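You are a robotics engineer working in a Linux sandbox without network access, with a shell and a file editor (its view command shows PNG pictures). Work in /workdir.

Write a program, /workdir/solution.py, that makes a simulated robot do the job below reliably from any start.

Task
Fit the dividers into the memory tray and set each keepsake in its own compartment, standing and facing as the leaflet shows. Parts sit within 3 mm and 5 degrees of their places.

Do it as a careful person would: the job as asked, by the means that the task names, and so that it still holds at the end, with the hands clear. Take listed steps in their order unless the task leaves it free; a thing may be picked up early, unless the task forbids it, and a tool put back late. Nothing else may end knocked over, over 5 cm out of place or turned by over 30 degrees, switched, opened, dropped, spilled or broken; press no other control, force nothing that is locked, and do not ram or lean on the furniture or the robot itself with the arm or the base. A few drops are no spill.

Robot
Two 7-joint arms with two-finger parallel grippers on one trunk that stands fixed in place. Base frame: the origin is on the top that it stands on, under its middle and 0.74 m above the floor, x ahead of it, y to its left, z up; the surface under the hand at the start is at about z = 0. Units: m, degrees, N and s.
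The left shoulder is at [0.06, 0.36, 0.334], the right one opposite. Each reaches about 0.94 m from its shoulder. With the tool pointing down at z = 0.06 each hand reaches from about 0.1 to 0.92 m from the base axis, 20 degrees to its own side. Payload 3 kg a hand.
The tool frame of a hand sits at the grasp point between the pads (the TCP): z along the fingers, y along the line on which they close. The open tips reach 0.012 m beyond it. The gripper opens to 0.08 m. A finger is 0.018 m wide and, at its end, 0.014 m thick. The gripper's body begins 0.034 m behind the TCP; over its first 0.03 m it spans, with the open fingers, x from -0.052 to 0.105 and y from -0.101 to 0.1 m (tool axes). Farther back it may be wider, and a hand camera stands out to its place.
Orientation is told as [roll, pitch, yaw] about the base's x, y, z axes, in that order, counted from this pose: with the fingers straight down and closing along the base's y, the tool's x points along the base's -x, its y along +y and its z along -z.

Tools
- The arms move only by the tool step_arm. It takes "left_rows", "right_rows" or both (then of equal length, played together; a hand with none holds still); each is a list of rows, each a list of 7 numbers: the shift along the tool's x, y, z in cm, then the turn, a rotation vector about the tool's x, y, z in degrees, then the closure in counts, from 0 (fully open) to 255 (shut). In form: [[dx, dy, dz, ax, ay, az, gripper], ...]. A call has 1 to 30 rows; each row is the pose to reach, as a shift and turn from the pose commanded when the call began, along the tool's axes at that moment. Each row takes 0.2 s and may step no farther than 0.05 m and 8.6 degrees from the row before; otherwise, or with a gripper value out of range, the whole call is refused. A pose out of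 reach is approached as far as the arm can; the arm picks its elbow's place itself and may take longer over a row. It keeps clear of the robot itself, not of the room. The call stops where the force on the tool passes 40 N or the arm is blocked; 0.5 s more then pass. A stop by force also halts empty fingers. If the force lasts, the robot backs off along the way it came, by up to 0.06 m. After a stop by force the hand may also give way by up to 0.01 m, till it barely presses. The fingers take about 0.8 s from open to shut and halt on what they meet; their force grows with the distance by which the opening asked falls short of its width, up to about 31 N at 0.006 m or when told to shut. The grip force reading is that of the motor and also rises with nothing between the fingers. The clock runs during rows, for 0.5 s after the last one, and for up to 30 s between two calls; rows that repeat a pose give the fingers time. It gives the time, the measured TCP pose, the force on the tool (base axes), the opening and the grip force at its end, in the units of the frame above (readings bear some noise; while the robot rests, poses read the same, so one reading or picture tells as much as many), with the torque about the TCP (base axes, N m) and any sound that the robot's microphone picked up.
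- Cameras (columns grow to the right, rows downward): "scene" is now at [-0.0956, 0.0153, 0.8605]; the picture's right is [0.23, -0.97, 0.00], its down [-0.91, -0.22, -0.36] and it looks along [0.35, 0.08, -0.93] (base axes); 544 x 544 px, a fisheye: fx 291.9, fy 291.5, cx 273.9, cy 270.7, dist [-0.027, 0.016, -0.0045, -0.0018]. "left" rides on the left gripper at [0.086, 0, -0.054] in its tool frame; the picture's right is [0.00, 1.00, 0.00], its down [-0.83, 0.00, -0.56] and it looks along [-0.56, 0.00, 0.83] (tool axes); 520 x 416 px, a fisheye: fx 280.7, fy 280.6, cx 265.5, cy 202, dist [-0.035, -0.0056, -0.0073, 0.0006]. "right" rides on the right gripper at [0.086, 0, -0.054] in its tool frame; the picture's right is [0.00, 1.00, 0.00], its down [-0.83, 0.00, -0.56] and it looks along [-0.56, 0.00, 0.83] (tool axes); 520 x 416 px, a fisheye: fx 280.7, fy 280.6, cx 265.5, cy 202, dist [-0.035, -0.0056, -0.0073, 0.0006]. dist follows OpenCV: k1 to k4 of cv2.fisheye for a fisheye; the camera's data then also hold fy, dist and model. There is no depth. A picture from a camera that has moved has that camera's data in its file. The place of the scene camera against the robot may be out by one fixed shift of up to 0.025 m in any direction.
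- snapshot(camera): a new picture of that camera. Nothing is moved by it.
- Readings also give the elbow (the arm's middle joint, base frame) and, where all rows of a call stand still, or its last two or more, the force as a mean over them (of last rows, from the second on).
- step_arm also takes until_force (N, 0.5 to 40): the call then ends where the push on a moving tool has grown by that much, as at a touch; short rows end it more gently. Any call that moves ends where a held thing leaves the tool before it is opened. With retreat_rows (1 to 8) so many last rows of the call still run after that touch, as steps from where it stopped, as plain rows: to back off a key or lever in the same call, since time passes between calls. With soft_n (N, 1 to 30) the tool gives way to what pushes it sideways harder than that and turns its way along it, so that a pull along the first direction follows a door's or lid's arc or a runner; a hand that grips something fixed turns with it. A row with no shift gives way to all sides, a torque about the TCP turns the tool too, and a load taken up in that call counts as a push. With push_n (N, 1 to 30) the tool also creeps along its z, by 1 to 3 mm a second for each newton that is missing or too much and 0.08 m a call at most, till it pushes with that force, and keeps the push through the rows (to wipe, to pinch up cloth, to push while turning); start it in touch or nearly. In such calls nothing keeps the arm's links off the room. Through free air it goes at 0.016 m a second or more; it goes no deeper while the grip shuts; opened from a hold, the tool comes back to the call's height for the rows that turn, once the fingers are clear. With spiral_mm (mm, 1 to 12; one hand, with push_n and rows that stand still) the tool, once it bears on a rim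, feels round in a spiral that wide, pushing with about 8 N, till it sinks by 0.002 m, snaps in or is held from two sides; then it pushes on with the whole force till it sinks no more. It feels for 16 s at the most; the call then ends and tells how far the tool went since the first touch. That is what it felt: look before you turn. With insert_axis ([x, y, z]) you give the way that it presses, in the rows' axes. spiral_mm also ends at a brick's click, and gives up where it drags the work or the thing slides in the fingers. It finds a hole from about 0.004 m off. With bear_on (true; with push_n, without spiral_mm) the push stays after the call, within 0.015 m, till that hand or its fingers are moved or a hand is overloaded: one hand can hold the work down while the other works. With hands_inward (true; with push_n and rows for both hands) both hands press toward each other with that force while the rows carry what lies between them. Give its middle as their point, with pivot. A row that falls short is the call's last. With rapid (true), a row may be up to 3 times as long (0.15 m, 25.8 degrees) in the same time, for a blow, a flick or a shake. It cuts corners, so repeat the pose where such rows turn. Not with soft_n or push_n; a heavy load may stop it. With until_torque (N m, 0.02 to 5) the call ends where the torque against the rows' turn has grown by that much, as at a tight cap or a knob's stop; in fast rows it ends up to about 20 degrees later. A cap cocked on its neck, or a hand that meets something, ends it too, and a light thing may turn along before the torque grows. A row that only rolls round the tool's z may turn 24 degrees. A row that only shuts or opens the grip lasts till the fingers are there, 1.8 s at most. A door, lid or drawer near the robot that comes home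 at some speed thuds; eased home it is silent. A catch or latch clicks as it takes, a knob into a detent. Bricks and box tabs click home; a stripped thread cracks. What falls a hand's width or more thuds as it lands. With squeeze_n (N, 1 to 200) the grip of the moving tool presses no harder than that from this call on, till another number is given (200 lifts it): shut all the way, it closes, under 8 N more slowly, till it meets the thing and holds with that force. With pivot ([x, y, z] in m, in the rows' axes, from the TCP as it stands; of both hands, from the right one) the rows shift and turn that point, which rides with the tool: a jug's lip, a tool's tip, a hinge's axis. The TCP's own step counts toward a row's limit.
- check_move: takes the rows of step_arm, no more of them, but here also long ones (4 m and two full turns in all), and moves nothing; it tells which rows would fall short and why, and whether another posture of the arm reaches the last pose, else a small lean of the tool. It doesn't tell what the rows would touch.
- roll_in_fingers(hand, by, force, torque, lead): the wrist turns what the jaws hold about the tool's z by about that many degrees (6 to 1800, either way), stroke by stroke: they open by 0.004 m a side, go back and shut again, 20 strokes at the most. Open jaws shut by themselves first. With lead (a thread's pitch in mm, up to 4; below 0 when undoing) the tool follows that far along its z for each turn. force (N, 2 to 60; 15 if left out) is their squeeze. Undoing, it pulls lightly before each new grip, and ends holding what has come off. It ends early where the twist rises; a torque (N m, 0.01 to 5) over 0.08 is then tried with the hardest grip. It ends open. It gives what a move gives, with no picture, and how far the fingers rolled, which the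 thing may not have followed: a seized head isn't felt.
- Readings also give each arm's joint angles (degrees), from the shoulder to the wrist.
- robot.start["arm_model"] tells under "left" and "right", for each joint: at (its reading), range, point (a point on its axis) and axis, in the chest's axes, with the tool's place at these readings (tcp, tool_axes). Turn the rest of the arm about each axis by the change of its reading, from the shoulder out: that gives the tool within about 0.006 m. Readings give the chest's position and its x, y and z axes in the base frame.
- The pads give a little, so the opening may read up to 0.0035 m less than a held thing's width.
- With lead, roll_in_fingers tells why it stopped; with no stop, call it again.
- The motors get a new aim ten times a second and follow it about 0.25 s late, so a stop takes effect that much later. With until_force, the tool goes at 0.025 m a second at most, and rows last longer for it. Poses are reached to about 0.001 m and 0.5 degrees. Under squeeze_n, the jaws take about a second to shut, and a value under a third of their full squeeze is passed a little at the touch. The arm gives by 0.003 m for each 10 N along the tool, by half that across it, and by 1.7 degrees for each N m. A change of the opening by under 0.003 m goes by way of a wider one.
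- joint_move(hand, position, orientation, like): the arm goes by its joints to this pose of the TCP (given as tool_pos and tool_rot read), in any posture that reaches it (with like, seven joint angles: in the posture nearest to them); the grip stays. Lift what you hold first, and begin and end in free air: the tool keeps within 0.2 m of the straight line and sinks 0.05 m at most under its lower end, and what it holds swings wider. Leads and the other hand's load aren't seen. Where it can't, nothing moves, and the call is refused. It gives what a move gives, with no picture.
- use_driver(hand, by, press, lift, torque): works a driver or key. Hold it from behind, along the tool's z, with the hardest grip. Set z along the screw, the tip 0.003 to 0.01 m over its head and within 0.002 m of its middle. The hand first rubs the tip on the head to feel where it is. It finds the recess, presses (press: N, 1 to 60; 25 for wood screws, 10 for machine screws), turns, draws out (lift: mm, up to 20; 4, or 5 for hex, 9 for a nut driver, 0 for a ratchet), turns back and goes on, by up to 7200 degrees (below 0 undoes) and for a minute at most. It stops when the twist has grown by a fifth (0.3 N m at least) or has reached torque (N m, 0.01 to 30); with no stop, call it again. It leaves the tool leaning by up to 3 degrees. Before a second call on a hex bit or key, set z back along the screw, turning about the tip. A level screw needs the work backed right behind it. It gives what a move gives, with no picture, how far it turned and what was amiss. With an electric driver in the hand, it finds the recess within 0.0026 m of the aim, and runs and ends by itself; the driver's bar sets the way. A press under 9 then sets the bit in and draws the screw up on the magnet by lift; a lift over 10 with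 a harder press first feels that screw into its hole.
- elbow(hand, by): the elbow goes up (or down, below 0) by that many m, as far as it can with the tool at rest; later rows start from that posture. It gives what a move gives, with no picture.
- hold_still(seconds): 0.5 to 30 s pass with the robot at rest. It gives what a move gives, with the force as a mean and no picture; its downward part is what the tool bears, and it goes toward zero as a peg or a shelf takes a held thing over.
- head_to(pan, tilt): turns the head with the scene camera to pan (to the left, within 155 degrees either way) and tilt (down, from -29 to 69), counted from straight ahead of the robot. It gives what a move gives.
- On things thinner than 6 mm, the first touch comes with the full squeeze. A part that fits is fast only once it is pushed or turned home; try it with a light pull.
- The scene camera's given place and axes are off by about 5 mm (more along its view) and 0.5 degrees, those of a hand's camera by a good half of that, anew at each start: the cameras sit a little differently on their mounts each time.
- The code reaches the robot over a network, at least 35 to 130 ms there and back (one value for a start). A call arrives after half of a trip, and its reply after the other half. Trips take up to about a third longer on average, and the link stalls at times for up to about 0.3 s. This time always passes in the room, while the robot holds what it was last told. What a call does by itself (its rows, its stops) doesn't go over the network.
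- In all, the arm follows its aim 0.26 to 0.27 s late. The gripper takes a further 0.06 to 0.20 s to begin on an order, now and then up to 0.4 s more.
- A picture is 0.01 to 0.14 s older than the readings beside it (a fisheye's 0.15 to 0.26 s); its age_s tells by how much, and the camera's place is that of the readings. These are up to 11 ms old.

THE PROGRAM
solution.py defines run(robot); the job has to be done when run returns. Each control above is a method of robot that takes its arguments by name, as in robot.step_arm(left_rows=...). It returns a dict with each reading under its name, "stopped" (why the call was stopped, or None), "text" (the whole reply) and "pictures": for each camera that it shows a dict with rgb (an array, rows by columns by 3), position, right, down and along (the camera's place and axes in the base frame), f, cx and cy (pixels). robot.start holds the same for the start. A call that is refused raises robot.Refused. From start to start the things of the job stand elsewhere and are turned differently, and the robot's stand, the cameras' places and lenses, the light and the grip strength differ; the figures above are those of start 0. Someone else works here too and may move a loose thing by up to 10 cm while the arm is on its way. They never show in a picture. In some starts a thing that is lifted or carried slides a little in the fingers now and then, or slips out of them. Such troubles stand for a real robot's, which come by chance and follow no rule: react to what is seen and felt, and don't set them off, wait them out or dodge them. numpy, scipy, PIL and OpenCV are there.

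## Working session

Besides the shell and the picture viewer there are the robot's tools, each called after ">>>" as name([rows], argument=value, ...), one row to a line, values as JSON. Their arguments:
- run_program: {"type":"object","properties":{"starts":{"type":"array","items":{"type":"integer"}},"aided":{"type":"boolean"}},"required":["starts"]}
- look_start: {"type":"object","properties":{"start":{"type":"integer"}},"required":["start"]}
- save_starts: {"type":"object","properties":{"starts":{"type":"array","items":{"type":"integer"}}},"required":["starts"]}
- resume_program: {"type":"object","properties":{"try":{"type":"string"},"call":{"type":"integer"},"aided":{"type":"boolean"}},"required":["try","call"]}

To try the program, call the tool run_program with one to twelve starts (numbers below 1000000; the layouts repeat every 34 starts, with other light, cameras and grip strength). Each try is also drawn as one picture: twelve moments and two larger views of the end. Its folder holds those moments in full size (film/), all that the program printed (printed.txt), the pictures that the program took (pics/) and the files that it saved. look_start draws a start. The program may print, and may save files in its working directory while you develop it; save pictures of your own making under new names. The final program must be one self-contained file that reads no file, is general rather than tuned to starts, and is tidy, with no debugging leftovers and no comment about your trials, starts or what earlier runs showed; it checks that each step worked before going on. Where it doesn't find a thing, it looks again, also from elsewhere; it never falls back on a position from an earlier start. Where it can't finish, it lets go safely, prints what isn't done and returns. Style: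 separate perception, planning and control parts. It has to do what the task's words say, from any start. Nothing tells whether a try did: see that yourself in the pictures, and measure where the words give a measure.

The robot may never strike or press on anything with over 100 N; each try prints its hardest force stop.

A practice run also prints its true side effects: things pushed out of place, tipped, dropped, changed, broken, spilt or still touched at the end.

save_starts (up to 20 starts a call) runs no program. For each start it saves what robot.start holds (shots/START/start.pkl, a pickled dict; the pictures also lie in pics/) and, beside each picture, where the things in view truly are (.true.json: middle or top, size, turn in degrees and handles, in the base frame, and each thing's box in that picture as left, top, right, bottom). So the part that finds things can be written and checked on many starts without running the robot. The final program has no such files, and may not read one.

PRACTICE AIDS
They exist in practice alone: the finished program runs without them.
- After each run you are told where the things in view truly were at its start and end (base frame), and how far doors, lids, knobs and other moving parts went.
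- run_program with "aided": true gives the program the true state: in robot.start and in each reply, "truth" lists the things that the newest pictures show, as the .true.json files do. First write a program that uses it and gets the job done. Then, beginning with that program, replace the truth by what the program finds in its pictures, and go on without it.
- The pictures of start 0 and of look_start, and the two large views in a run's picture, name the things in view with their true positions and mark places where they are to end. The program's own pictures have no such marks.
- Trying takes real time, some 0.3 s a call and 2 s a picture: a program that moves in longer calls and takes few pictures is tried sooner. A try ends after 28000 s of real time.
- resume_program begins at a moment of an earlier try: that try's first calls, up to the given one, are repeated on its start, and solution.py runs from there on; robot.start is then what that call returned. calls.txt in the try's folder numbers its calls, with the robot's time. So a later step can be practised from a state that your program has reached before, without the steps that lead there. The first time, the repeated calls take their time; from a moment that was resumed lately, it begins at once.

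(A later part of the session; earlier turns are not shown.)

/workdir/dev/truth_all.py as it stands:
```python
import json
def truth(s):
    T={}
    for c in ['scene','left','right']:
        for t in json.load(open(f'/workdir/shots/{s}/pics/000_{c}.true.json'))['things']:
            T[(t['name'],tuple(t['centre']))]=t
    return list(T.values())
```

```bash
cd /workdir; cat src/c_perception.py
```

```text
# ======================================================================================
# Perception
# ======================================================================================

CAMERA_PLACE = np.array([0.086, 0.0, -0.054])   # of a hand camera, in the tool frame
CAMERA_AXIS = np.array([-0.56, 0.0, 0.83])
COLOURS = np.array(list(PAINTS.values()), np.float32)
MISFIT = 5.0   # the cost of a colour that a paint does not explain at all

# Spreads (shift in m, turn in rad) that a fit allows about the axes of a frame.
SLIDE_ON_TABLE = np.array([0.02, 0.02, 0, 0, 0, 0.3])
SLIDE_IN_SPACE = np.array([0.02, 0.02, 0.006, 0, 0, 0.02])
SLIDE_IN_FINGERS = np.array([0.005, 0.001, 0.004, 0.01, 0.15, 0.06])
MOUNT_SPREAD = np.array([0.003, 0.003, 0.004, 0.006, 0.006, 0.006])

# What each open finger hides, for the finger on either side.
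FINGER_OUTLINES = {
    side: Solid(("hidden", box((-10, 10), (-1.5 * side, 15.5 * side), (-14, 13))),
                ("hidden", np.vstack([box((-11, 11), (4 * side, 16 * side), (-8,)),
                                      box((-13, 13), (8 * side, 34 * side), (-26, -40))])), spacing=20)
    for side in (-1, 1)}


@dataclass
class Table:
    """The mat's extent."""
    low: np.ndarray = field(default_factory=lambda: np.array([-0.1, -1.0]))
    high: np.ndarray = field(default_factory=lambda: np.array([1.0, 1.0]))

    def holds(self, points, margin=0.0):
        flat = np.asarray(points)[..., :2]
        return np.all((flat > self.low + margin) & (flat < self.high - margin), axis=-1)


@dataclass
class Camera:
    """What has been learnt about one camera."""
    mount_error: np.ndarray = field(default_factory=lambda: np.eye(4))
    shift: np.ndarray = field(default_factory=lambda: np.zeros(3))
    tint: np.ndarray = field(default_factory=lambda: np.ones(3))
    calibrated: bool = False


class View:
    """One picture, with the camera's geometry and what the robot hides in it."""

    def __init__(self, picture, camera, table, balls, tool=None, opening=0.0):
        self.rgb = picture["rgb"].astype(np.float32)
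        self.camera, self.table, self.balls, self.tool = camera, table, balls, tool
        self.focal = np.array([picture["f"], picture["fy"]])
        self.middle = np.array([picture["cx"], picture["cy"]])
        self.distortion = np.array(picture["dist"])
        axes = np.column_stack([picture[name] for name in ("right", "down", "along")])
        place = picture["position"] if tool is None else apply(tool, CAMERA_PLACE)
        self.given = pose(place, Rotation.from_matrix(axes).as_matrix())
        self.screens = [(STAND, np.eye(4))]
        if tool is not None:
            self.screens += [(outline, tool @ pose((0, side * opening / 2, 0)))
                             for side, outline in FINGER_OUTLINES.items()]
        self.light = self._measure_light()

    @property
    def frame(self):
        return pose(self.camera.shift) @ self.given @ self.camera.mount_error

    @property
    def origin(self):
        return self.frame[:3, 3]

    def _measure_light(self):
        """The light at each pixel, as told by the mat round it."""
        stride = int(np.clip(0.005 * self.focal[0] / self.origin[2], 2, 8))
        pixels, seen = self.grid(stride), self.rgb[::stride, ::stride]
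        red, green, blue = np.moveaxis(seen, -1, 0)
        mat = (blue < 250) & (blue > 1.25 * red) & (green > 1.08 * red) & (blue > 1.05 * green)
        mat &= (self.usable(pixels) & self.table.holds(self.ground(pixels))).reshape(mat.shape)
        if mat.sum() > 150:
            self.camera.tint = np.median(seen[mat], axis=0) / COLOURS[MAT]
        weight = mat[..., None].astype(np.float32).repeat(3, axis=-1)
        nearby = ((cv2.GaussianBlur(weight * seen, (0, 0), 8) + 0.02 * self.camera.tint * COLOURS[MAT])
                  / (cv2.GaussianBlur(weight, (0, 0), 8) + 0.02))
        even = cv2.medianBlur(np.where(weight > 0, seen, nearby).round().astype(np.uint8), 17)
        return cv2.resize(even, self.rgb.shape[1::-1]).clip(1) / COLOURS[MAT]

    def _stretch(self, angle):
        return 1 + np.polyval([*self.distortion[::-1], 0], angle ** 2)

    def pixel_size(self, point):
        return np.linalg.norm(point - self.origin) / self.focal[0]

    def grid(self, stride):
        rows, columns = np.mgrid[0:self.rgb.shape[0]:stride, 0:self.rgb.shape[1]:stride]
        return np.column_stack([columns.ravel(), rows.ravel()]).astype(float)

    def project(self, points, frame=None):
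        local = apply(inverse(self.frame if frame is None else frame), points)
        across = np.hypot(local[..., 0], local[..., 1]) + 1e-12
        angle = np.minimum(np.arctan2(across, local[..., 2]), 1.3)
        return local[..., :2] * (angle * self._stretch(angle) / across)[..., None] * self.focal + self.middle

    def rays(self, pixels):
        flat = (pixels - self.middle) / self.focal
        angle = radius = np.minimum(np.linalg.norm(flat, axis=-1, keepdims=True), 1.2)
        for _ in range(5):
            angle = radius / self._stretch(angle)
        return np.concatenate([unit(flat) * np.sin(angle), np.cos(angle)], axis=-1) @ self.frame[:3, :3].T

    def ground(self, pixels, height=0.0):
        """Where the pixels' rays come down to a height."""
        rays = self.rays(pixels)
        return self.origin + rays * (height - self.origin[2]) / np.minimum(rays[..., 2:], -1e-3)

    def usable(self, pixels):
        """Which pixels lie in the picture and are not hidden by the robot's body."""
        size = np.array(self.rgb.shape[1::-1])
        good = np.all((pixels > 2) & (pixels < size - 3), axis=-1)
        good &= np.linalg.norm((pixels - self.middle) / self.focal, axis=-1) < 0.93
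        rays = self.rays(pixels)
        if self.tool is not None:
            local = rays @ self.tool[:3, :3]
            good &= np.degrees(np.arctan2(-local[:, 0], local[:, 2])) < 70
        offsets = self.balls[:, :3] - self.origin
        along = rays @ offsets.T
        inside = (offsets ** 2).sum(axis=1) - along ** 2 < self.balls[:, 3] ** 2
        return good & ~np.any(inside & (along > 0), axis=1)

    def colours(self, pixels):
        places = np.moveaxis(pixels, -1, 0)[::-1]
        return np.stack([ndimage.map_coordinates(self.rgb[..., k], places, order=1, mode="nearest")
                         for k in range(3)], axis=-1)

    def trace(self, pixels, scene):
        """Distance, paint and normal of what the pixels should show of (solid, pose) pairs."""
        rays, ground = self.rays(pixels), self.ground(pixels)
        depth = np.linalg.norm(ground - self.origin, axis=1)
        paint = np.where(self.table.holds(ground), MAT, HIDDEN)
        normal = np.tile([0.0, 0.0, 1.0], (len(rays), 1))
        for solid, frame in [*scene, *self.screens]:
            distance, face = solid.cast(apply(inverse(frame), self.origin), rays @ frame[:3, :3])
            nearer = distance < depth
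            depth[nearer], paint[nearer] = distance[nearer], solid.paints[face[nearer]]
            normal[nearer] = solid.planes[face[nearer], :3] @ frame[:3, :3].T
        return depth, paint, normal

    def paint_costs(self, pixels, paints=slice(None)):
        """How badly each paint, lit more or less, explains each pixel's colour."""
        colours = self.colours(pixels)
        columns, rows = np.clip(pixels.astype(int), 0, np.array(self.rgb.shape[1::-1]) - 1).T
        lit = COLOURS[paints] * self.light[rows, columns, None]
        weighted = lit * np.where(colours < 250, 1, 0.02)[:, None]
        gain = (np.einsum("npc,nc->np", weighted, colours) + 1) / (np.einsum("npc,npc->np", weighted, lit) + 1)
        hue = np.linalg.norm(colours[:, None] - np.minimum(gain[..., None] * lit, 255), axis=-1)
        hue /= 3 + 0.05 * np.linalg.norm(colours, axis=-1, keepdims=True)
        is_mat = np.arange(len(COLOURS))[paints] == MAT
        shade = np.where(is_mat, np.log(gain) / np.where(gain > 1, 0.18, 0.4), np.log(gain / 0.9) / 0.6)
        return np.minimum(((hue * np.where(is_mat, 1.8, 1)) ** 2 + shade ** 2) / 2, MISFIT)


class Patch:
    """The part of a view round a point, as evidence for each paint against the known scene."""

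    def __init__(self, view, centre, radius, reach, scene):
        self.view, self.step = view, max(radius / 18, 0.7 * view.pixel_size(centre))
        steepness = max(-unit(centre - view.origin)[2], 0.45)
        self.margin = int(np.ceil(reach / self.step))
        half = int(np.ceil(radius / steepness / self.step)) + self.margin
        self.size = 2 * half + 1
        ticks = np.arange(-half, half + 1) * self.step
        points = centre + np.stack(np.meshgrid(ticks, ticks, [0.0], indexing="ij"), axis=-1).reshape(-1, 3)
        pixels = view.project(points)
        self.rays = unit(points - view.origin)
        self.depth, behind, _ = view.trace(pixels, scene)
        costs = view.paint_costs(pixels)
        self.evidence = (costs[np.arange(len(costs)), behind][:, None] - costs).astype(np.float32)
        self.usable = view.usable(pixels) & (behind != HIDDEN)
        self.evidence[~self.usable] = 0

    def render(self, solid, frame):
        """The paint that the solid would show in each cell; -1 where it doesn't show."""
        distance, face = solid.cast(apply(inverse(frame), self.view.origin), self.rays @ frame[:3, :3])
        return np.where(distance < self.depth + 1e-5, solid.paints[face], -1), np.isfinite(distance)

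    def judge(self, solid, frame):
        paint, outline = self.render(solid, frame)
        cells = np.flatnonzero((paint >= 0) & self.usable)
        total = float(self.evidence[cells, paint[cells]].sum())
        return Sighting(frame, total * self.step ** 2, total / max(len(cells), 1),
                        len(cells) / max(outline.sum(), 1))

    def slide(self, solid, frame):
        """The best sighting of the solid when it is shifted over the table."""
        shape, inner = (self.size, self.size), slice(self.margin, self.size - self.margin)
        paint = self.render(solid, frame)[0].reshape(shape)[inner, inner]
        scores = np.zeros((2 * self.margin + 1,) * 2, np.float32)
        for index in np.unique(paint[paint >= 0]):
            scores += cv2.matchTemplate(self.evidence[:, index].reshape(shape),
                                        (paint == index).astype(np.float32), cv2.TM_CCORR)
        cell = np.array(np.unravel_index(scores.argmax(), scores.shape)) - self.margin
        return scores.max(), pose((*cell * self.step, 0)) @ frame

    def best(self, solid, frames):
        _, frame = max((self.slide(solid, frame) for frame in frames), key=lambda found: found[0])
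        return self.judge(solid, frame)


@dataclass
class Sighting:
    pose: np.ndarray
    evidence: float      # summed over the area
    clarity: float       # evidence for each cell, up to MISFIT
    visible: float       # the share of the thing that is in sight
    edge_share: float = 0.0   # the share of its edges that lie where they should


def find_edges(view, solid, frame, scene, reach):
    """Looks across each visible edge of the solid for the step in colour that it should make.

    Gives points of the solid, the pixels found for them, the edges' normals in the picture, and
    how many were looked for.
    """
    points = apply(frame, solid.edge_points)
    pixels = view.project(points)
    along = unit(view.project(points + 1e-4 * solid.edge_tangents @ frame[:3, :3].T) - pixels)
    across = along[:, ::-1] * [1, -1]
    kept = np.flatnonzero(view.usable(pixels))
    probes = pixels[kept] + np.array([-1.0, 0.0, 1.0])[:, None, None] * across[kept]
    depth, paint, normal = view.trace(probes.reshape(-1, 2), [(solid, frame), *scene])
    depth, paint, upward = depth.reshape(3, -1), paint.reshape(3, -1), normal[:, 2].reshape(3, -1)
    looks = COLOURS[paint] * (0.6 + 0.4 * upward[..., None])
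    contrast = looks[2] - looks[0]
    gap = depth - np.linalg.norm(points[kept] - view.origin, axis=1)
    shows = ((gap[1] > -0.5 * MM) & (np.abs(gap).min(axis=0) < 2 * MM) & np.all(paint != HIDDEN, axis=0)
             & (np.linalg.norm(contrast, axis=1) > 25))
    kept, contrast = kept[shows], contrast[shows] * view.camera.tint
    contrast = unit(contrast - 0.5 * contrast.mean(axis=1, keepdims=True))

    offsets = np.arange(-np.ceil(reach) - 1, np.ceil(reach) + 1.1, 0.5)
    lines = pixels[kept, None] + offsets[:, None] * across[kept, None]
    profile = np.mean([view.colours(lines + side * along[kept, None]) for side in (-1, 0, 1)], axis=0)
    steps, offsets = profile[:, 2:] - profile[:, :-2], offsets[1:-1]
    response = np.einsum("nsc,nc->ns", steps, contrast)
    rows = np.arange(len(kept))
    best = (response * np.exp(-0.5 * (offsets / reach) ** 2))[:, 1:-1].argmax(axis=1) + 1
    before, peak, after = (np.sum(steps[rows, best + k] * unit(steps[rows, best]), axis=1) for k in (-1, 0, 1))
    fine = np.clip((before - after) / (2 * np.minimum(before - 2 * peak + after, -1e-6)), -1, 1)
    found = pixels[kept] + (offsets[best] + fine / 2)[:, None] * across[kept]
    strong = response[rows, best] > 3
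    return solid.edge_points[kept[strong]], found[strong], across[kept[strong]], len(kept)


def fit_edges(views, solid, frame, scene, spread=SLIDE_ON_TABLE, axes=np.eye(4),
              reaches=(6, 4, 2.5, 2), calibrate=False):
    """Moves the solid, by about the spread along the axes, till its edges lie on the views'.

    With calibrate, the camera's mount is fitted too. Gives the pose and the share of edges that fit.
    """
    camera = views[0].camera
    pivot = pose(apply(frame, solid.centre), axes[:3, :3])
    spreads = np.concatenate([spread, MOUNT_SPREAD * calibrate])
    free = np.flatnonzero(spreads)

    def unpack(values):
        full = np.zeros(12)
        full[free] = values * spreads[free]
        mount = twist(full[6:]) if calibrate else camera.mount_error
        return pivot @ twist(full[:6]) @ inverse(pivot) @ frame, mount

    def residuals(values, matches):
        placed, mount = unpack(values)
        misses = [np.sum((view.project(apply(placed, points), pose(camera.shift) @ view.given @ mount)
                          - found) * across, axis=1)
                  for view, (points, found, across, _) in zip(views, matches)]
        return np.concatenate([*misses, values])

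    values = np.zeros(len(free))
    for reach in reaches:
        placed, camera.mount_error = unpack(values)
        matches = [find_edges(view, solid, placed, scene, reach) for view in views]
        result = least_squares(residuals, values, args=(matches,), loss="cauchy",
                               f_scale=reach / 4, max_nfev=15)
        values = result.x
    placed, camera.mount_error = unpack(values)
    sought = sum(count for *_, count in matches)
    return placed, np.sum(np.abs(result.fun[:-len(free)]) < 1) / max(sought, 1)


def search(view, solid, frames, scene, reach):
    """The best sighting of the solid near any of these poses, which lie at one place."""
    return Patch(view, apply(frames[0], solid.centre), solid.radius, reach, scene).best(solid, frames)


def sharpen(view, solid, sighting, scene, **freedom):
    """Refines a sighting by its edges."""
    first = np.clip(solid.radius / 12 / view.pixel_size(sighting.pose[:3, 3]), 2.5, 9)
    frame, share = fit_edges([view], solid, sighting.pose, scene,
                             reaches=(first, max(first / 2, 2), 2, 2), **freedom)
    sharp = Patch(view, apply(frame, solid.centre), solid.radius, 0, scene).judge(solid, frame)
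    sharp.edge_share = share
    return sharp


def find_spots(view, scene, height=0.012):
    """The middles of spots on the table that are neither mat nor explained by the scene."""
    stride = 1 if view.tool is None else 2
    pixels, shape = view.grid(stride), view.rgb[::stride, ::stride].shape[:2]
    ground = view.ground(pixels, height)
    odd = view.table.holds(view.ground(pixels), 0.015) & (-view.rays(pixels)[:, 2] > 0.45)
    odd[odd] = view.paint_costs(pixels[odd], [MAT])[:, 0] > 0.7 * MISFIT
    known = np.zeros_like(odd)
    known[odd] = ~view.usable(pixels[odd]) | (view.trace(pixels[odd], scene)[1] != MAT)
    odd = odd.reshape(shape) & ~ndimage.binary_dilation(known.reshape(shape), iterations=2)
    labels, count = ndimage.label(ndimage.binary_opening(ndimage.binary_closing(odd), np.ones((2, 2))))
    spots = []
    for label in 1 + np.flatnonzero(np.bincount(labels.ravel(), minlength=count + 1)[1:] >= 12):
        points = ground[labels.ravel() == label]
        if len(points) * (stride * view.pixel_size(points.mean(axis=0))) ** 2 > 1.2e-4:
            spots.append(points.mean(axis=0))
    return spots


def measure_table(view):
    """The extent of the mat in a picture from the head."""
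    pixels = view.grid(2)
    shape = view.rgb[::2, ::2].shape[:2]
    mat = (view.paint_costs(pixels, [MAT])[:, 0] < 3) & view.usable(pixels)
    mat[mat] = view.trace(pixels[mat], [])[1] == MAT
    labels, _ = ndimage.label(ndimage.binary_opening(mat.reshape(shape)))
    areas = np.bincount(labels.ravel())
    points = view.ground(pixels[(labels.ravel() > 0) & (areas[labels.ravel()] > 150)])
    return Table(*np.percentile(points[:, :2], [0.1, 99.9], axis=0))


class Scene:
    """Where the things are believed to be, and the ways to find that out from a view."""

    def __init__(self):
        self.table = Table()
        self.tray, self.holder = Thing("tray", TRAY), Thing("holder", HOLDER, 180)
        self.leaflet = Thing("leaflet", LEAFLET)
        self.parts = leaflet_steps()

    def solids(self, *without):
        return [(thing.solid, thing.pose) for thing in (self.tray, self.holder, self.leaflet, *self.parts)
                if thing.pose is not None and thing not in without]

    def target(self, part):
        return self.tray.pose @ part.place

    def sweep(self, view, thing, centre, reach, yaws):
        """The best sighting of the thing, standing on the table within reach of a point."""
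        others = self.solids(thing)
        sighting = search(view, thing.solid, [flat_pose(*centre[:2], yaw) for yaw in yaws], others, reach)
        x, y, yaw = *sighting.pose[:2, 3], yaw_of(sighting.pose)
        return search(view, thing.solid, [flat_pose(x, y, yaw + more) for more in range(-6, 7, 2)],
                      others, thing.solid.radius / 3)

    def find_furniture(self, view):
        """Finds the leaflet, the tray and the holder in a picture from the head."""
        for thing in (self.leaflet, self.tray, self.holder):
            thing.pose = None
        middle = (self.table.low + self.table.high) / 2
        tray = self.sweep(view, self.tray, middle, 0.5, range(0, 360, 8))
        self.tray.pose = sharpen(view, TRAY, tray, self.solids()).pose
        back = self.table.high[0] - LEAFLET.high[1]
        self.leaflet.pose = max((self.sweep(view, self.leaflet, (back, y), 0.1, (-100, -90, -80))
                                 for y in np.arange(self.table.low[1] + 0.25, self.table.high[1] - 0.1, 0.2)),
                                key=lambda sighting: sighting.evidence).pose
        holder = self.sweep(view, Thing("holder", LOADED_HOLDER), middle, 0.6, range(0, 180, 8))
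        self.holder.pose = sharpen(view, LOADED_HOLDER, holder, self.solids()).pose

    def find_dividers(self, view):
        """Tells the long dividers in the holder from the short ones."""
        def length_gain(seat):
            patch = Patch(view, apply(seat, LONG_DIVIDER.centre), 0.05, 0.09, self.solids(*dividers))
            return patch.judge(LONG_DIVIDER, seat).evidence - patch.judge(SHORT_DIVIDER, seat).evidence

        dividers = [part for part in self.parts if part.is_divider]
        seats = [self.holder.pose @ flat_pose(0, y * MM, 0, GROOVE_FLOOR * MM) for y in GROOVES]
        for divider, seat in zip(dividers, sorted(seats, key=length_gain, reverse=True)):
            divider.pose = seat

    def align_head(self, view):
        """Corrects the place of the head's camera by the tray, as the hands have measured it."""
        for _ in range(2):
            seen = self.sweep(view, self.tray, self.tray.pose[:3, 3], 0.04, [yaw_of(self.tray.pose)]).pose
            seen, _ = fit_edges([view], TRAY, seen, self.solids(self.tray), SLIDE_IN_SPACE, reaches=(3, 2, 2))
            view.camera.shift += self.tray.pose[:3, 3] - seen[:3, 3]

    def survey(self, view):
        """Names the spots on the table, and so finds the loose keepsakes that the view shows."""
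        loose = [part for part in self.parts if not part.fitted and not part.is_divider]
        others = self.solids(*loose)
        sightings = []
        for spot in find_spots(view, others):
            patch = Patch(view, spot, 0.034, 0.014, others)
            sightings.append([patch.best(part.solid, [flat_pose(*spot[:2], yaw) for yaw in range(0, part.period, 24)])
                              for part in loose])
        self.dbg = sightings
        if sightings:
            evidence = np.array([[max(sighting.evidence, 0) for sighting in row] for row in sightings])
            for row, column in zip(*linear_sum_assignment(evidence, maximize=True)):
                if sightings[row][column].clarity > 0.15:
                    loose[column].pose = sightings[row][column].pose
                    loose[column].dbg = sightings[row][column]
```

```bash
cd /workdir; cat src/e_control.py src/f_task.py dev/wrap.py dev/load.py dev/t_plan.py
```

```text
# ======================================================================================
# Control
# ======================================================================================

class Setback(Exception):
    """A step didn't go as it should."""


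JOINT_STRIDE = np.array([45, 35, 45, 45, 60, 60, 170])   # the most that one move by joints may cover
SHUT = 255


class Arms:
    """Moves the robot and keeps its latest readings."""

    def __init__(self, robot):
        self.robot, self.readings = robot, dict(robot.start)
        self.closure = dict.fromkeys(HANDS, 0)
        self.aim = {hand: self.tool(hand) for hand in HANDS}   # the pose that rows count from

    def call(self, control, **arguments):
        try:
            reply = getattr(self.robot, control)(**arguments)
        except self.robot.Refused as refusal:
            raise Setback(f"{control} was refused: {refusal}") from refusal
        self.readings.update(reply)
        return reply

    def tool(self, hand):
        axes = Rotation.from_euler("xyz", self.readings[f"{hand}_tool_rot"], degrees=True).as_matrix()
        return pose(self.readings[f"{hand}_tool_pos"], axes) @ DOWN

    def joints(self, hand):
        return np.array(self.readings[f"{hand}_joint angles"])

    def opening(self, hand):
        return self.readings[f"{hand}_grip_width"]

    def wrench(self, hand):
        """Force and torque on the tool."""
        return np.array([*self.readings[f"{hand}_force"], *self.readings[f"{hand}_moment"]])

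    def picture(self, camera):
        return self.call("snapshot", camera=camera)["pictures"][camera]

    def _rows(self, hand, poses):
        shifts = [inverse(self.aim[hand]) @ frame for frame in poses]
        return {f"{hand}_rows": [[*map(float, shift[:3, 3] * 100), *map(float, rotation_vector(shift)),
                                  self.closure[hand]] for shift in shifts]}

    def line(self, hand, target, step=0.03):
        """Poses along the straight way to the target."""
        shift = inverse(self.aim[hand]) @ target
        vector = np.array([*shift[:3, 3], *np.radians(rotation_vector(shift))])
        distance, angle = difference(self.aim[hand], target)
        count = int(np.clip(np.ceil(max(distance / step, angle / 7)), 1, 27))
        return [self.aim[hand] @ twist(vector * (k + 1) / count) for k in range(count)]

    def follow(self, hand, poses, **guards):
        """Goes through the poses; tells whether the tool was stopped on the way."""
        stopped = self.call("step_arm", **self._rows(hand, poses), **guards)["stopped"]
        self.aim[hand] = self.tool(hand) if stopped else poses[-1]
        return bool(stopped)

    def move(self, hand, target, step=0.03, **guards):
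        return self.follow(hand, self.line(hand, target, step), **guards)

    def can_reach(self, hand, target):
        reply = self.call("check_move", **self._rows(hand, self.line(hand, target)))
        return not any("fall short" in key for key in reply)

    def settle(self, hand, target, tolerance=0.5 * MM, tries=2):
        """Goes to a pose in free air, corrects what the readings show amiss, and comes to rest."""
        for _ in range(tries):
            self.aim[hand] = self.tool(hand)
            if self.follow(hand, [*self.line(hand, target), target, target]):
                raise Setback("the hand was stopped in free air")
            distance, angle = difference(self.tool(hand), target)
            if distance + 0.1 * np.radians(angle) < tolerance:
                break

    def grip(self, hand, opening=None):
        """Opens the fingers this wide, or shuts them."""
        self.closure[hand] = SHUT if opening is None else int(round(SHUT * (1 - min(opening / FULL_OPENING, 1))))
        self.follow(hand, [self.aim[hand]])

    def travel(self, hand, path):
        """Goes by the joints through a list of postures."""
        for goal in path:
            start = self.joints(hand)
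            strides = int(np.ceil(np.max(np.abs(goal - start) / JOINT_STRIDE)))
            for joints in np.linspace(start, goal, strides + 1)[1:]:
                tool = tool_at(hand, joints)
                angles = Rotation.from_matrix((tool @ DOWN)[:3, :3]).as_euler("xyz", degrees=True)
                reply = self.call("joint_move", hand=hand, position=tool[:3, 3].tolist(),
                                  orientation=angles.tolist(), like=joints.tolist())
                self.aim[hand] = self.tool(hand)
                if reply["stopped"] or np.abs(self.joints(hand) - joints).max() > 20:
                    raise Setback(f"the {hand} arm didn't get where it was sent")


# ======================================================================================
# The job
# ======================================================================================

class Job:
    def __init__(self, robot):
        self.arms, self.scene = Arms(robot), Scene()
        self.planner = Planner(self.scene)
        self.cameras = {name: Camera() for name in ("scene", *HANDS)}

    # ---- getting about and looking

    def look(self, name):
        picture = self.arms.picture(name)
        balls = body_balls({hand: self.arms.joints(hand) for hand in HANDS}, looking=name)
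        hand = (self.arms.tool(name), self.arms.opening(name)) if name in HANDS else ()
        return View(picture, self.cameras[name], self.scene.table, balls, *hand)

    def travel(self, hand, joints, load=None):
        space = Space(self.scene, hand, self.arms.joints(other(hand)), load)
        path = space.path(self.arms.joints(hand), joints)
        if path is None:
            raise Setback(f"there is no clear way for the {hand} arm")
        self.arms.travel(hand, path)

    def park(self, hand):
        if np.abs(self.arms.joints(hand) - PARKED).max() > 5:
            self.travel(hand, PARKED)

    def go(self, hand, joints, tool, load=None):
        self.park(other(hand))
        self.travel(hand, joints, load)
        self.arms.settle(hand, tool, tries=1)

    def overview(self):
        for hand in HANDS:
            self.park(hand)
        return self.look("scene")

    def calibrate(self, hand):
        """Measures the tray and the mount of the hand's camera from several sides."""
        tray, views = self.scene.tray, []
        for x, y, heading, lean in ((60, 45, -70, 0), (-60, 45, 0, -25), (-60, -45, 70, 0), (60, -45, 0, 0)):
            point = apply(tray.pose, np.array([x, y, RIM]) * MM)
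            tools = [viewpoint(point, 0.24, heading + yaw, lean) for yaw in range(-60, 61, 20)]
            _, tool, joints = self.planner.viewing(hand, tools, self.arms.joints(hand))
            if tool is not None:
                self.go(hand, joints, tool)
                views.append(self.look(hand))
        seen = self.scene.sweep(views[0], tray, tray.pose[:3, 3], 0.05, [yaw_of(tray.pose)])
        tray.pose, share = fit_edges(views, TRAY, seen.pose, self.scene.solids(tray),
                                     reaches=(9, 6, 4, 2.5, 2), calibrate=True)
        self.cameras[hand].calibrated = True
        print(hand, len(views), "calibrated", share, tray.pose[:2, 3], yaw_of(tray.pose), self.cameras[hand].mount_error[:3, 3] * 1000, rotation_vector(self.cameras[hand].mount_error))

    def take_stock(self):
        self.arms.call("head_to", pan=0, tilt=69)
        view = self.overview()
        self.scene.table = view.table = measure_table(view)
        self.scene.find_furniture(view)
        for hand in HANDS:
            self.calibrate(hand)
        self.scene.align_head(view)
        self.scene.table = view.table = measure_table(view)
        measured = self.scene.tray.pose
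        self.scene.find_furniture(view)
        self.scene.tray.pose = measured
        self.scene.find_dividers(view)
        self.scene.survey(view)

    def refit(self, view, thing, reach=0.015):
        others = self.scene.solids(thing)
        frames = [thing.pose] if thing.period == ROUND or thing.solid.radius > 0.08 else [
            thing.pose @ flat_pose(0, 0, yaw) for yaw in range(0, thing.period, 8)]
        sighting = search(view, thing.solid, frames, others, reach)
        sighting = sharpen(view, thing.solid, sighting, others)
        print("  see", thing.name, (sighting.pose[:3, 3] * 1000).round(1), round(yaw_of(sighting.pose), 2), f"c{sighting.clarity:.1f} v{sighting.visible:.2f} e{sighting.edge_share:.2f}")
        thing.pose = sighting.pose
        return sighting

    def in_hand(self, view, part, held):
        tool = view.tool
        frame, share = fit_edges([view], part.solid, tool @ held, self.scene.solids(part), SLIDE_IN_FINGERS, tool, reaches=(10, 6, 3, 2))
        change = inverse(tool) @ frame @ inverse(held)
        print("  held", ((inverse(tool) @ frame)[:3, 3] - held[:3, 3]).round(4) * 1000, rotation_vector(change).round(2), f"e{share:.2f}")
        part.pose = frame
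        return inverse(tool) @ frame

    def pick(self, part, move):
        hand, arms = move.hand, self.arms
        self.go(hand, move.pick.joints, raised(move.pick.frame @ move.hold, HOVER))
        arms.grip(hand, FULL_OPENING)
        self.refit(self.look(hand), part, 0.02)
        frame = nearest(part.alike(part.pose), move.pick.frame)
        tool = frame @ move.hold
        arms.grip(hand, move.pick.opening)
        if not arms.can_reach(hand, tool):
            raise Setback("out of reach " + arms.readings["text"])
        arms.settle(hand, raised(tool, 0.04), tries=1)
        stopped = arms.move(hand, tool, 0.005, until_force=6)
        before = arms.tool(hand)
        arms.grip(hand)
        print("  gripped", stopped, arms.opening(hand), ((inverse(tool) @ before)[:3, 3] * 1000).round(1), arms.wrench(hand).round(2))
        held = inverse(move.hold)
        arms.move(hand, raised(tool, 0.02), 0.005)
        arms.settle(hand, raised(tool, HOVER), tries=1)
        part.pose = arms.tool(hand) @ held
        return self.in_hand(self.look(hand), part, held)

    def place(self, part, move, held):
        hand, arms = move.hand, self.arms
        self.go(hand, move.place.joints, raised(move.place.frame @ move.hold, HOVER), apply(held, part.solid.corners))
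        view = self.look(hand)
        part.pose = view.tool @ held
        self.refit(view, self.scene.tray)
        held = self.in_hand(view, part, held)
        seat = nearest(part.alike(self.scene.target(part)), move.place.frame) if move.final else move.place.frame
        if not arms.can_reach(hand, seat @ inverse(held)):
            raise Setback("out of reach " + arms.readings["text"])
        if part.is_divider and move.final:
            self.insert(part, hand, seat, held)
        else:
            tool = seat @ inverse(held)
            lift, _ = self.planner.release_lift(part, tool, move.place.opening)
            arms.settle(hand, raised(tool, lift + 0.03))
            stopped = arms.move(hand, raised(tool, lift + 0.003), 0.004, until_force=4)
            stopped2 = arms.move(hand, raised(tool, lift if lift else -0.002), 0.0005, until_force=2.5)
            print("  down", lift, stopped, stopped2, ((arms.tool(hand) - tool)[:3, 3] * 1000).round(1), arms.wrench(hand).round(2))
        arms.grip(hand, move.place.opening)
        print("  released", arms.opening(hand), arms.wrench(hand).round(2))
        arms.move(hand, raised(arms.aim[hand], 0.025), 0.005)
        arms.settle(hand, raised(seat @ move.hold, HOVER), tries=1)
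        arms.grip(hand, FULL_OPENING)
        part.pose = seat
        view = self.look(hand)
        self.refit(view, self.scene.tray)
        self.refit(view, part, 0.006)
        error = inverse(self.scene.target(part)) @ part.pose
        print("  error", (error[:3, 3] * 1000).round(1), round(wrap(yaw_of(error), part.period), 1))
        part.fitted = move.final

    def insert(self, part, hand, seat, held):
        arms, half = self.arms, part.solid.high[0]

        def tool_for(near, far, near_side=0.0, far_side=0.0, along=0.0):
            axes = turn("z", np.degrees((far_side - near_side) * MM / (2 * half))) @ turn("y", np.degrees((near - far) * MM / (2 * half)))
            return seat @ pose((along * MM - half, near_side * MM, near * MM), axes) @ pose((half, 0, 0)) @ inverse(held)

        def report(tag, stopped=None):
            now = inverse(seat) @ arms.tool(hand) @ held
            ends = apply(now, [(-half, 0, 0), (half, 0, 0)]) - [(-half, 0, 0), (half, 0, 0)]
            w = (arms.wrench(hand) - zero).reshape(2, 3) @ seat[:3, :3]
            print("  ", tag, stopped, (ends * 1000).round(2).ravel(), w[0].round(1), w[1].round(2))

        zero = 0
        arms.settle(hand, tool_for(29, 37), tries=1)
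        view = self.look(hand)
        part.pose = view.tool @ held
        self.refit(view, self.scene.tray)
        held = self.in_hand(view, part, held)
        seat = nearest(part.alike(self.scene.target(part)), seat)
        arms.settle(hand, tool_for(26, 34), 0.3 * MM, tries=3)
        zero = arms.wrench(hand)
        report("over")
        report("near in", arms.move(hand, tool_for(20.5, 28.5), 0.0005, until_force=2.5))
        self.look(hand)
        report("far in", arms.follow(hand, [tool_for(20.5, far) for far in np.linspace(28, 20.5, 12)], until_force=2.5))
        report("down", arms.move(hand, tool_for(13, 13), 0.001, until_force=4))
        report("down", arms.move(hand, tool_for(2, 2), 0.001, until_force=4))
        report("home", arms.move(hand, tool_for(-2, -2), 0.0005, until_force=5))

    def run(self):
        self.take_stock()
        for part in self.scene.parts:
            while not part.fitted:
                move = self.planner.next_move(part) if part.pose is not None else None
                if move is None:
                    print("no plan", part.name)
                    break
                print(part.name, move.hand, round(move.cost, 1), move.final, move.grip)
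                self.place(part, move, self.pick(part, move))


def run(robot):
    Job(robot).run()


import pickle as _pk, time as _tm, traceback as _tb
np.set_printoptions(suppress=True, linewidth=200, precision=4)
_run = run
class _Rec:
    def __init__(s, r):
        s._r = r; s.start = r.start; s.Refused = r.Refused; s.log = [("start", {}, dict(r.start))]; s.t = {}
    def __getattr__(s, n):
        def f(**k):
            t = _tm.time()
            try:
                r = getattr(s._r, n)(**k)
            except s.Refused as e:
                s.log.append((n, k, "refused: " + str(e))); raise
            s.t[n] = s.t.get(n, 0) + _tm.time() - t
            s.log.append((n, k, dict(r))); return r
        return f
def run(robot):
    import builtins
    rec = _Rec(robot); t = _tm.time(); lines = []
    globals()["print"] = lambda *a: lines.append(f"[{len(rec.log) - 1}] " + " ".join(map(str, a)))
    look = Job.look
    def noted(job, name):
        view = look(job, name); sc = job.scene; c = view.camera
        rec.log[-1][2]["belief"] = dict(name=name, table=(sc.table.low, sc.table.high), camera=(c.mount_error.copy(), c.shift.copy(), c.tint.copy()),
            poses=[t.pose for t in (sc.tray, sc.holder, sc.leaflet, *sc.parts)], fitted=[p.fitted for p in sc.parts])
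        return view
    Job.look = noted
    try:
        _run(rec)
    except Exception:
        lines.append(_tb.format_exc()); builtins.print(lines[-1][-600:])
    _pk.dump(rec.log, open("rec.pkl", "wb")); open("notes.txt", "w").write("\n".join(lines) + "\n")
    builtins.print(lines[-1][-200:], "| real", round(_tm.time() - t), {k: round(v) for k, v in rec.t.items()})
import pickle,sys,time,glob,os,json
sys.path.insert(0,'/workdir/dev')
for f in sorted(glob.glob('/workdir/src/*.py')): exec(compile(open(f).read(),f,'exec'))
from cam import save,tile
from truth_all import truth
np.set_printoptions(suppress=True,linewidth=160,precision=4)
SH={'memory tray':TRAY,'long divider':LONG_DIVIDER,'short divider':SHORT_DIVIDER,'beach photo block':BEACH_PHOTO,'yellow star':STAR,'toy lighthouse':LIGHTHOUSE,'toy boat':BOAT,'brass compass':COMPASS,'toy beach hut':HUT,'sand bottle':BOTTLE,'sunset photo block':SUNSET_PHOTO,'toy pail':PAIL,'heart keepsake':HEART,'tray leaflet':LEAFLET,'divider holder':HOLDER}
SYM={'yellow star':72,'toy lighthouse':1,'toy boat':180,'brass compass':90,'toy beach hut':180,'sand bottle':1,'toy pail':1,'long divider':180,'short divider':180,'divider holder':180}
def tpose(t): return flat_pose(*t['centre'][:2],t['yaw'],t['foot_top_z'][0])
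def toolof(st,h): return pose(st[h+'_tool_pos'],Rotation.from_euler('xyz',st[h+'_tool_rot'],degrees=True).as_matrix()@np.diag([-1.,1,-1]))
NOB=np.zeros((0,4))
def overlay(v,items,crop=None,zoom=3,gain=1.3,scene=()):
    im=np.clip(v.rgb*gain,0,255).astype(np.uint8)
    o=np.zeros(2)
    if crop is not None:
        c,r=crop; c=v.project(np.array(c)).round().astype(int); o=c-r
        im=cv2.copyMakeBorder(im,400,400,400,400,0)[max(0,o[1]+400):o[1]+400+2*r,max(0,o[0]+400):o[0]+400+2*r]
        if im.shape[:2]!=(2*r,2*r): im=np.zeros((2*r,2*r,3),np.uint8)
    im=cv2.resize(im,None,fx=zoom,fy=zoom,interpolation=cv2.INTER_CUBIC)
    for k,(s,f) in enumerate(items):
        P,F,A,n=find_edges(v,s,f,list(scene),2)
        for p in v.project(apply(f,P)): cv2.circle(im,tuple((((p-o+.5)*zoom-.5)*16).astype(int)),11,[(0,255,0),(255,0,255)][k%2],-1,cv2.LINE_AA,4)
    return im
def balls_of(st,own=None): return body_balls({h:st[h+'_joint angles'] for h in HANDS},own)
def draw(v,items,zoom=2,gain=1.2):
    im=cv2.resize(np.clip(v.rgb*gain,0,255).astype(np.uint8),None,fx=zoom,fy=zoom,interpolation=cv2.INTER_CUBIC)
    for s,f in items:
        for p in v.project(apply(f,s.edge_points)): cv2.circle(im,tuple((((p+.5)*zoom-.5)*16).astype(int)),7,(0,255,0),-1,cv2.LINE_AA,4)
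    return im
NAMES={'beach photo':'beach photo block','star':'yellow star','lighthouse':'toy lighthouse','boat':'toy boat','compass':'brass compass','heart':'heart keepsake','beach hut':'toy beach hut','sand bottle':'sand bottle','sunset photo':'sunset photo block','pail':'toy pail','long divider':'long divider','short divider':'short divider','tray':'memory tray','leaflet':'tray leaflet'}
def rec(run):
    f=glob.glob(f'/workdir/runs/{int(run):03d}_*/rec.pkl')[0]; return pickle.load(open(f,'rb'))
def snaps(L): return [i for i,(n,k,r) in enumerate(L) if n=='snapshot']
def at(L,i):
    """scene and view as they were at snapshot i"""
    n,k,r=L[i]; name=k['camera']; sc=Scene(); cam=Camera()
    b=r.get('belief')
    if b:
        sc.table=Table(*b['table']); cam=Camera(*b['camera'])
        for t,p in zip((sc.tray,sc.holder,sc.leaflet,*sc.parts),b['poses']): t.pose=p
        for p,f in zip(sc.parts,b['fitted']): p.fitted=f
    st={}
    for _,_,q in L[:i+1]:
        if isinstance(q,dict): st.update(q)
    hand=(toolof(st,name),st[name+'_grip_width']) if name in HANDS else ()
    return sc,View(r['pictures'][name],cam,sc.table,balls_of(st,name),*hand)
def pics(L,idx,n=3,name='m',gain=1.2):
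    ims=[]
    for i in idx:
        im=np.clip(list(L[i][2]['pictures'].values())[0]['rgb']*gain,0,255).astype(np.uint8)
        im=cv2.resize(im,(520,416)).copy(); cv2.putText(im,str(i),(5,15),0,0.5,(255,255,0)); ims.append(im)
    save(name,tile(ims,n))
exec(open('/workdir/dev/load.py').read())
def true_scene(s):
    st=pickle.load(open(f'shots/{s}/start.pkl','rb'))
    sc=Scene(); cam=Camera(); v=View(st['pictures']['scene'],cam,sc.table,balls_of(st))
    sc.table=v.table=measure_table(v); T=truth(s)
    sc.tray.pose=tpose([x for x in T if x['name']=='memory tray'][0]); sc.align_head(v); sc.table=v.table=measure_table(v)
    sc.find_furniture(v); sc.find_dividers(v); sc.survey(v)
    sc.tray.pose=tpose([x for x in T if x['name']=='memory tray'][0])
    for p in sc.parts:
        tt=[x for x in T if x['name']==NAMES[p.name]]
        if tt and not p.is_divider: p.pose=tpose(tt[0])
    return sc
def cached_scene(s):
    f=f'/tmp/scene{s}.pkl'
    if not os.path.exists(f):
        sc=true_scene(s); pickle.dump((sc.table.low,sc.table.high,[t.pose for t in (sc.tray,sc.holder,sc.leaflet,*sc.parts)]),open(f,'wb'))
    lo,hi,P=pickle.load(open(f,'rb')); sc=Scene(); sc.table=Table(lo,hi)
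    for t,p in zip((sc.tray,sc.holder,sc.leaflet,*sc.parts),P): t.pose=p
    return sc
if __name__=='__main__':
  for s in map(int,sys.argv[1:]):
    sc=cached_scene(s); pl=Planner(sc); out=[]; t0=time.time()
    for p in sc.parts:
        if p.pose is None: out.append('?'); continue
        for k in range(2):
            t=time.time(); m=pl.next_move(p); t=time.time()-t
            if m is None: out.append(f'[NONE {p.name} {p.pose[:2,3].round(2)}]'); break
            load=apply(inverse(m.hold),p.solid.corners)
            a=Space(sc,m.hand).path(PARKED,m.pick.joints); b=Space(sc,m.hand,load=load).path(m.pick.joints,m.place.joints)
            out.append(f"{m.hand[0]}{m.cost:.0f}"+(f'^{m.place.lift*1000:.0f}' if m.place.lift and len(sys.argv)<4 else '')+('' if m.final else f'(stage {p.name} {p.pose[:2,3].round(2)} {tilt_of(m.hold@DOWN):.0f})')+('' if a and b and len(a)+len(b)==2 else f'<{a and len(a)},{b and len(b)}>'))
            p.pose=m.place.frame
            if m.final: break
        p.pose=sc.target(p); p.fitted=True
    print(s,*out,round(time.time()-t0),flush=True)
```

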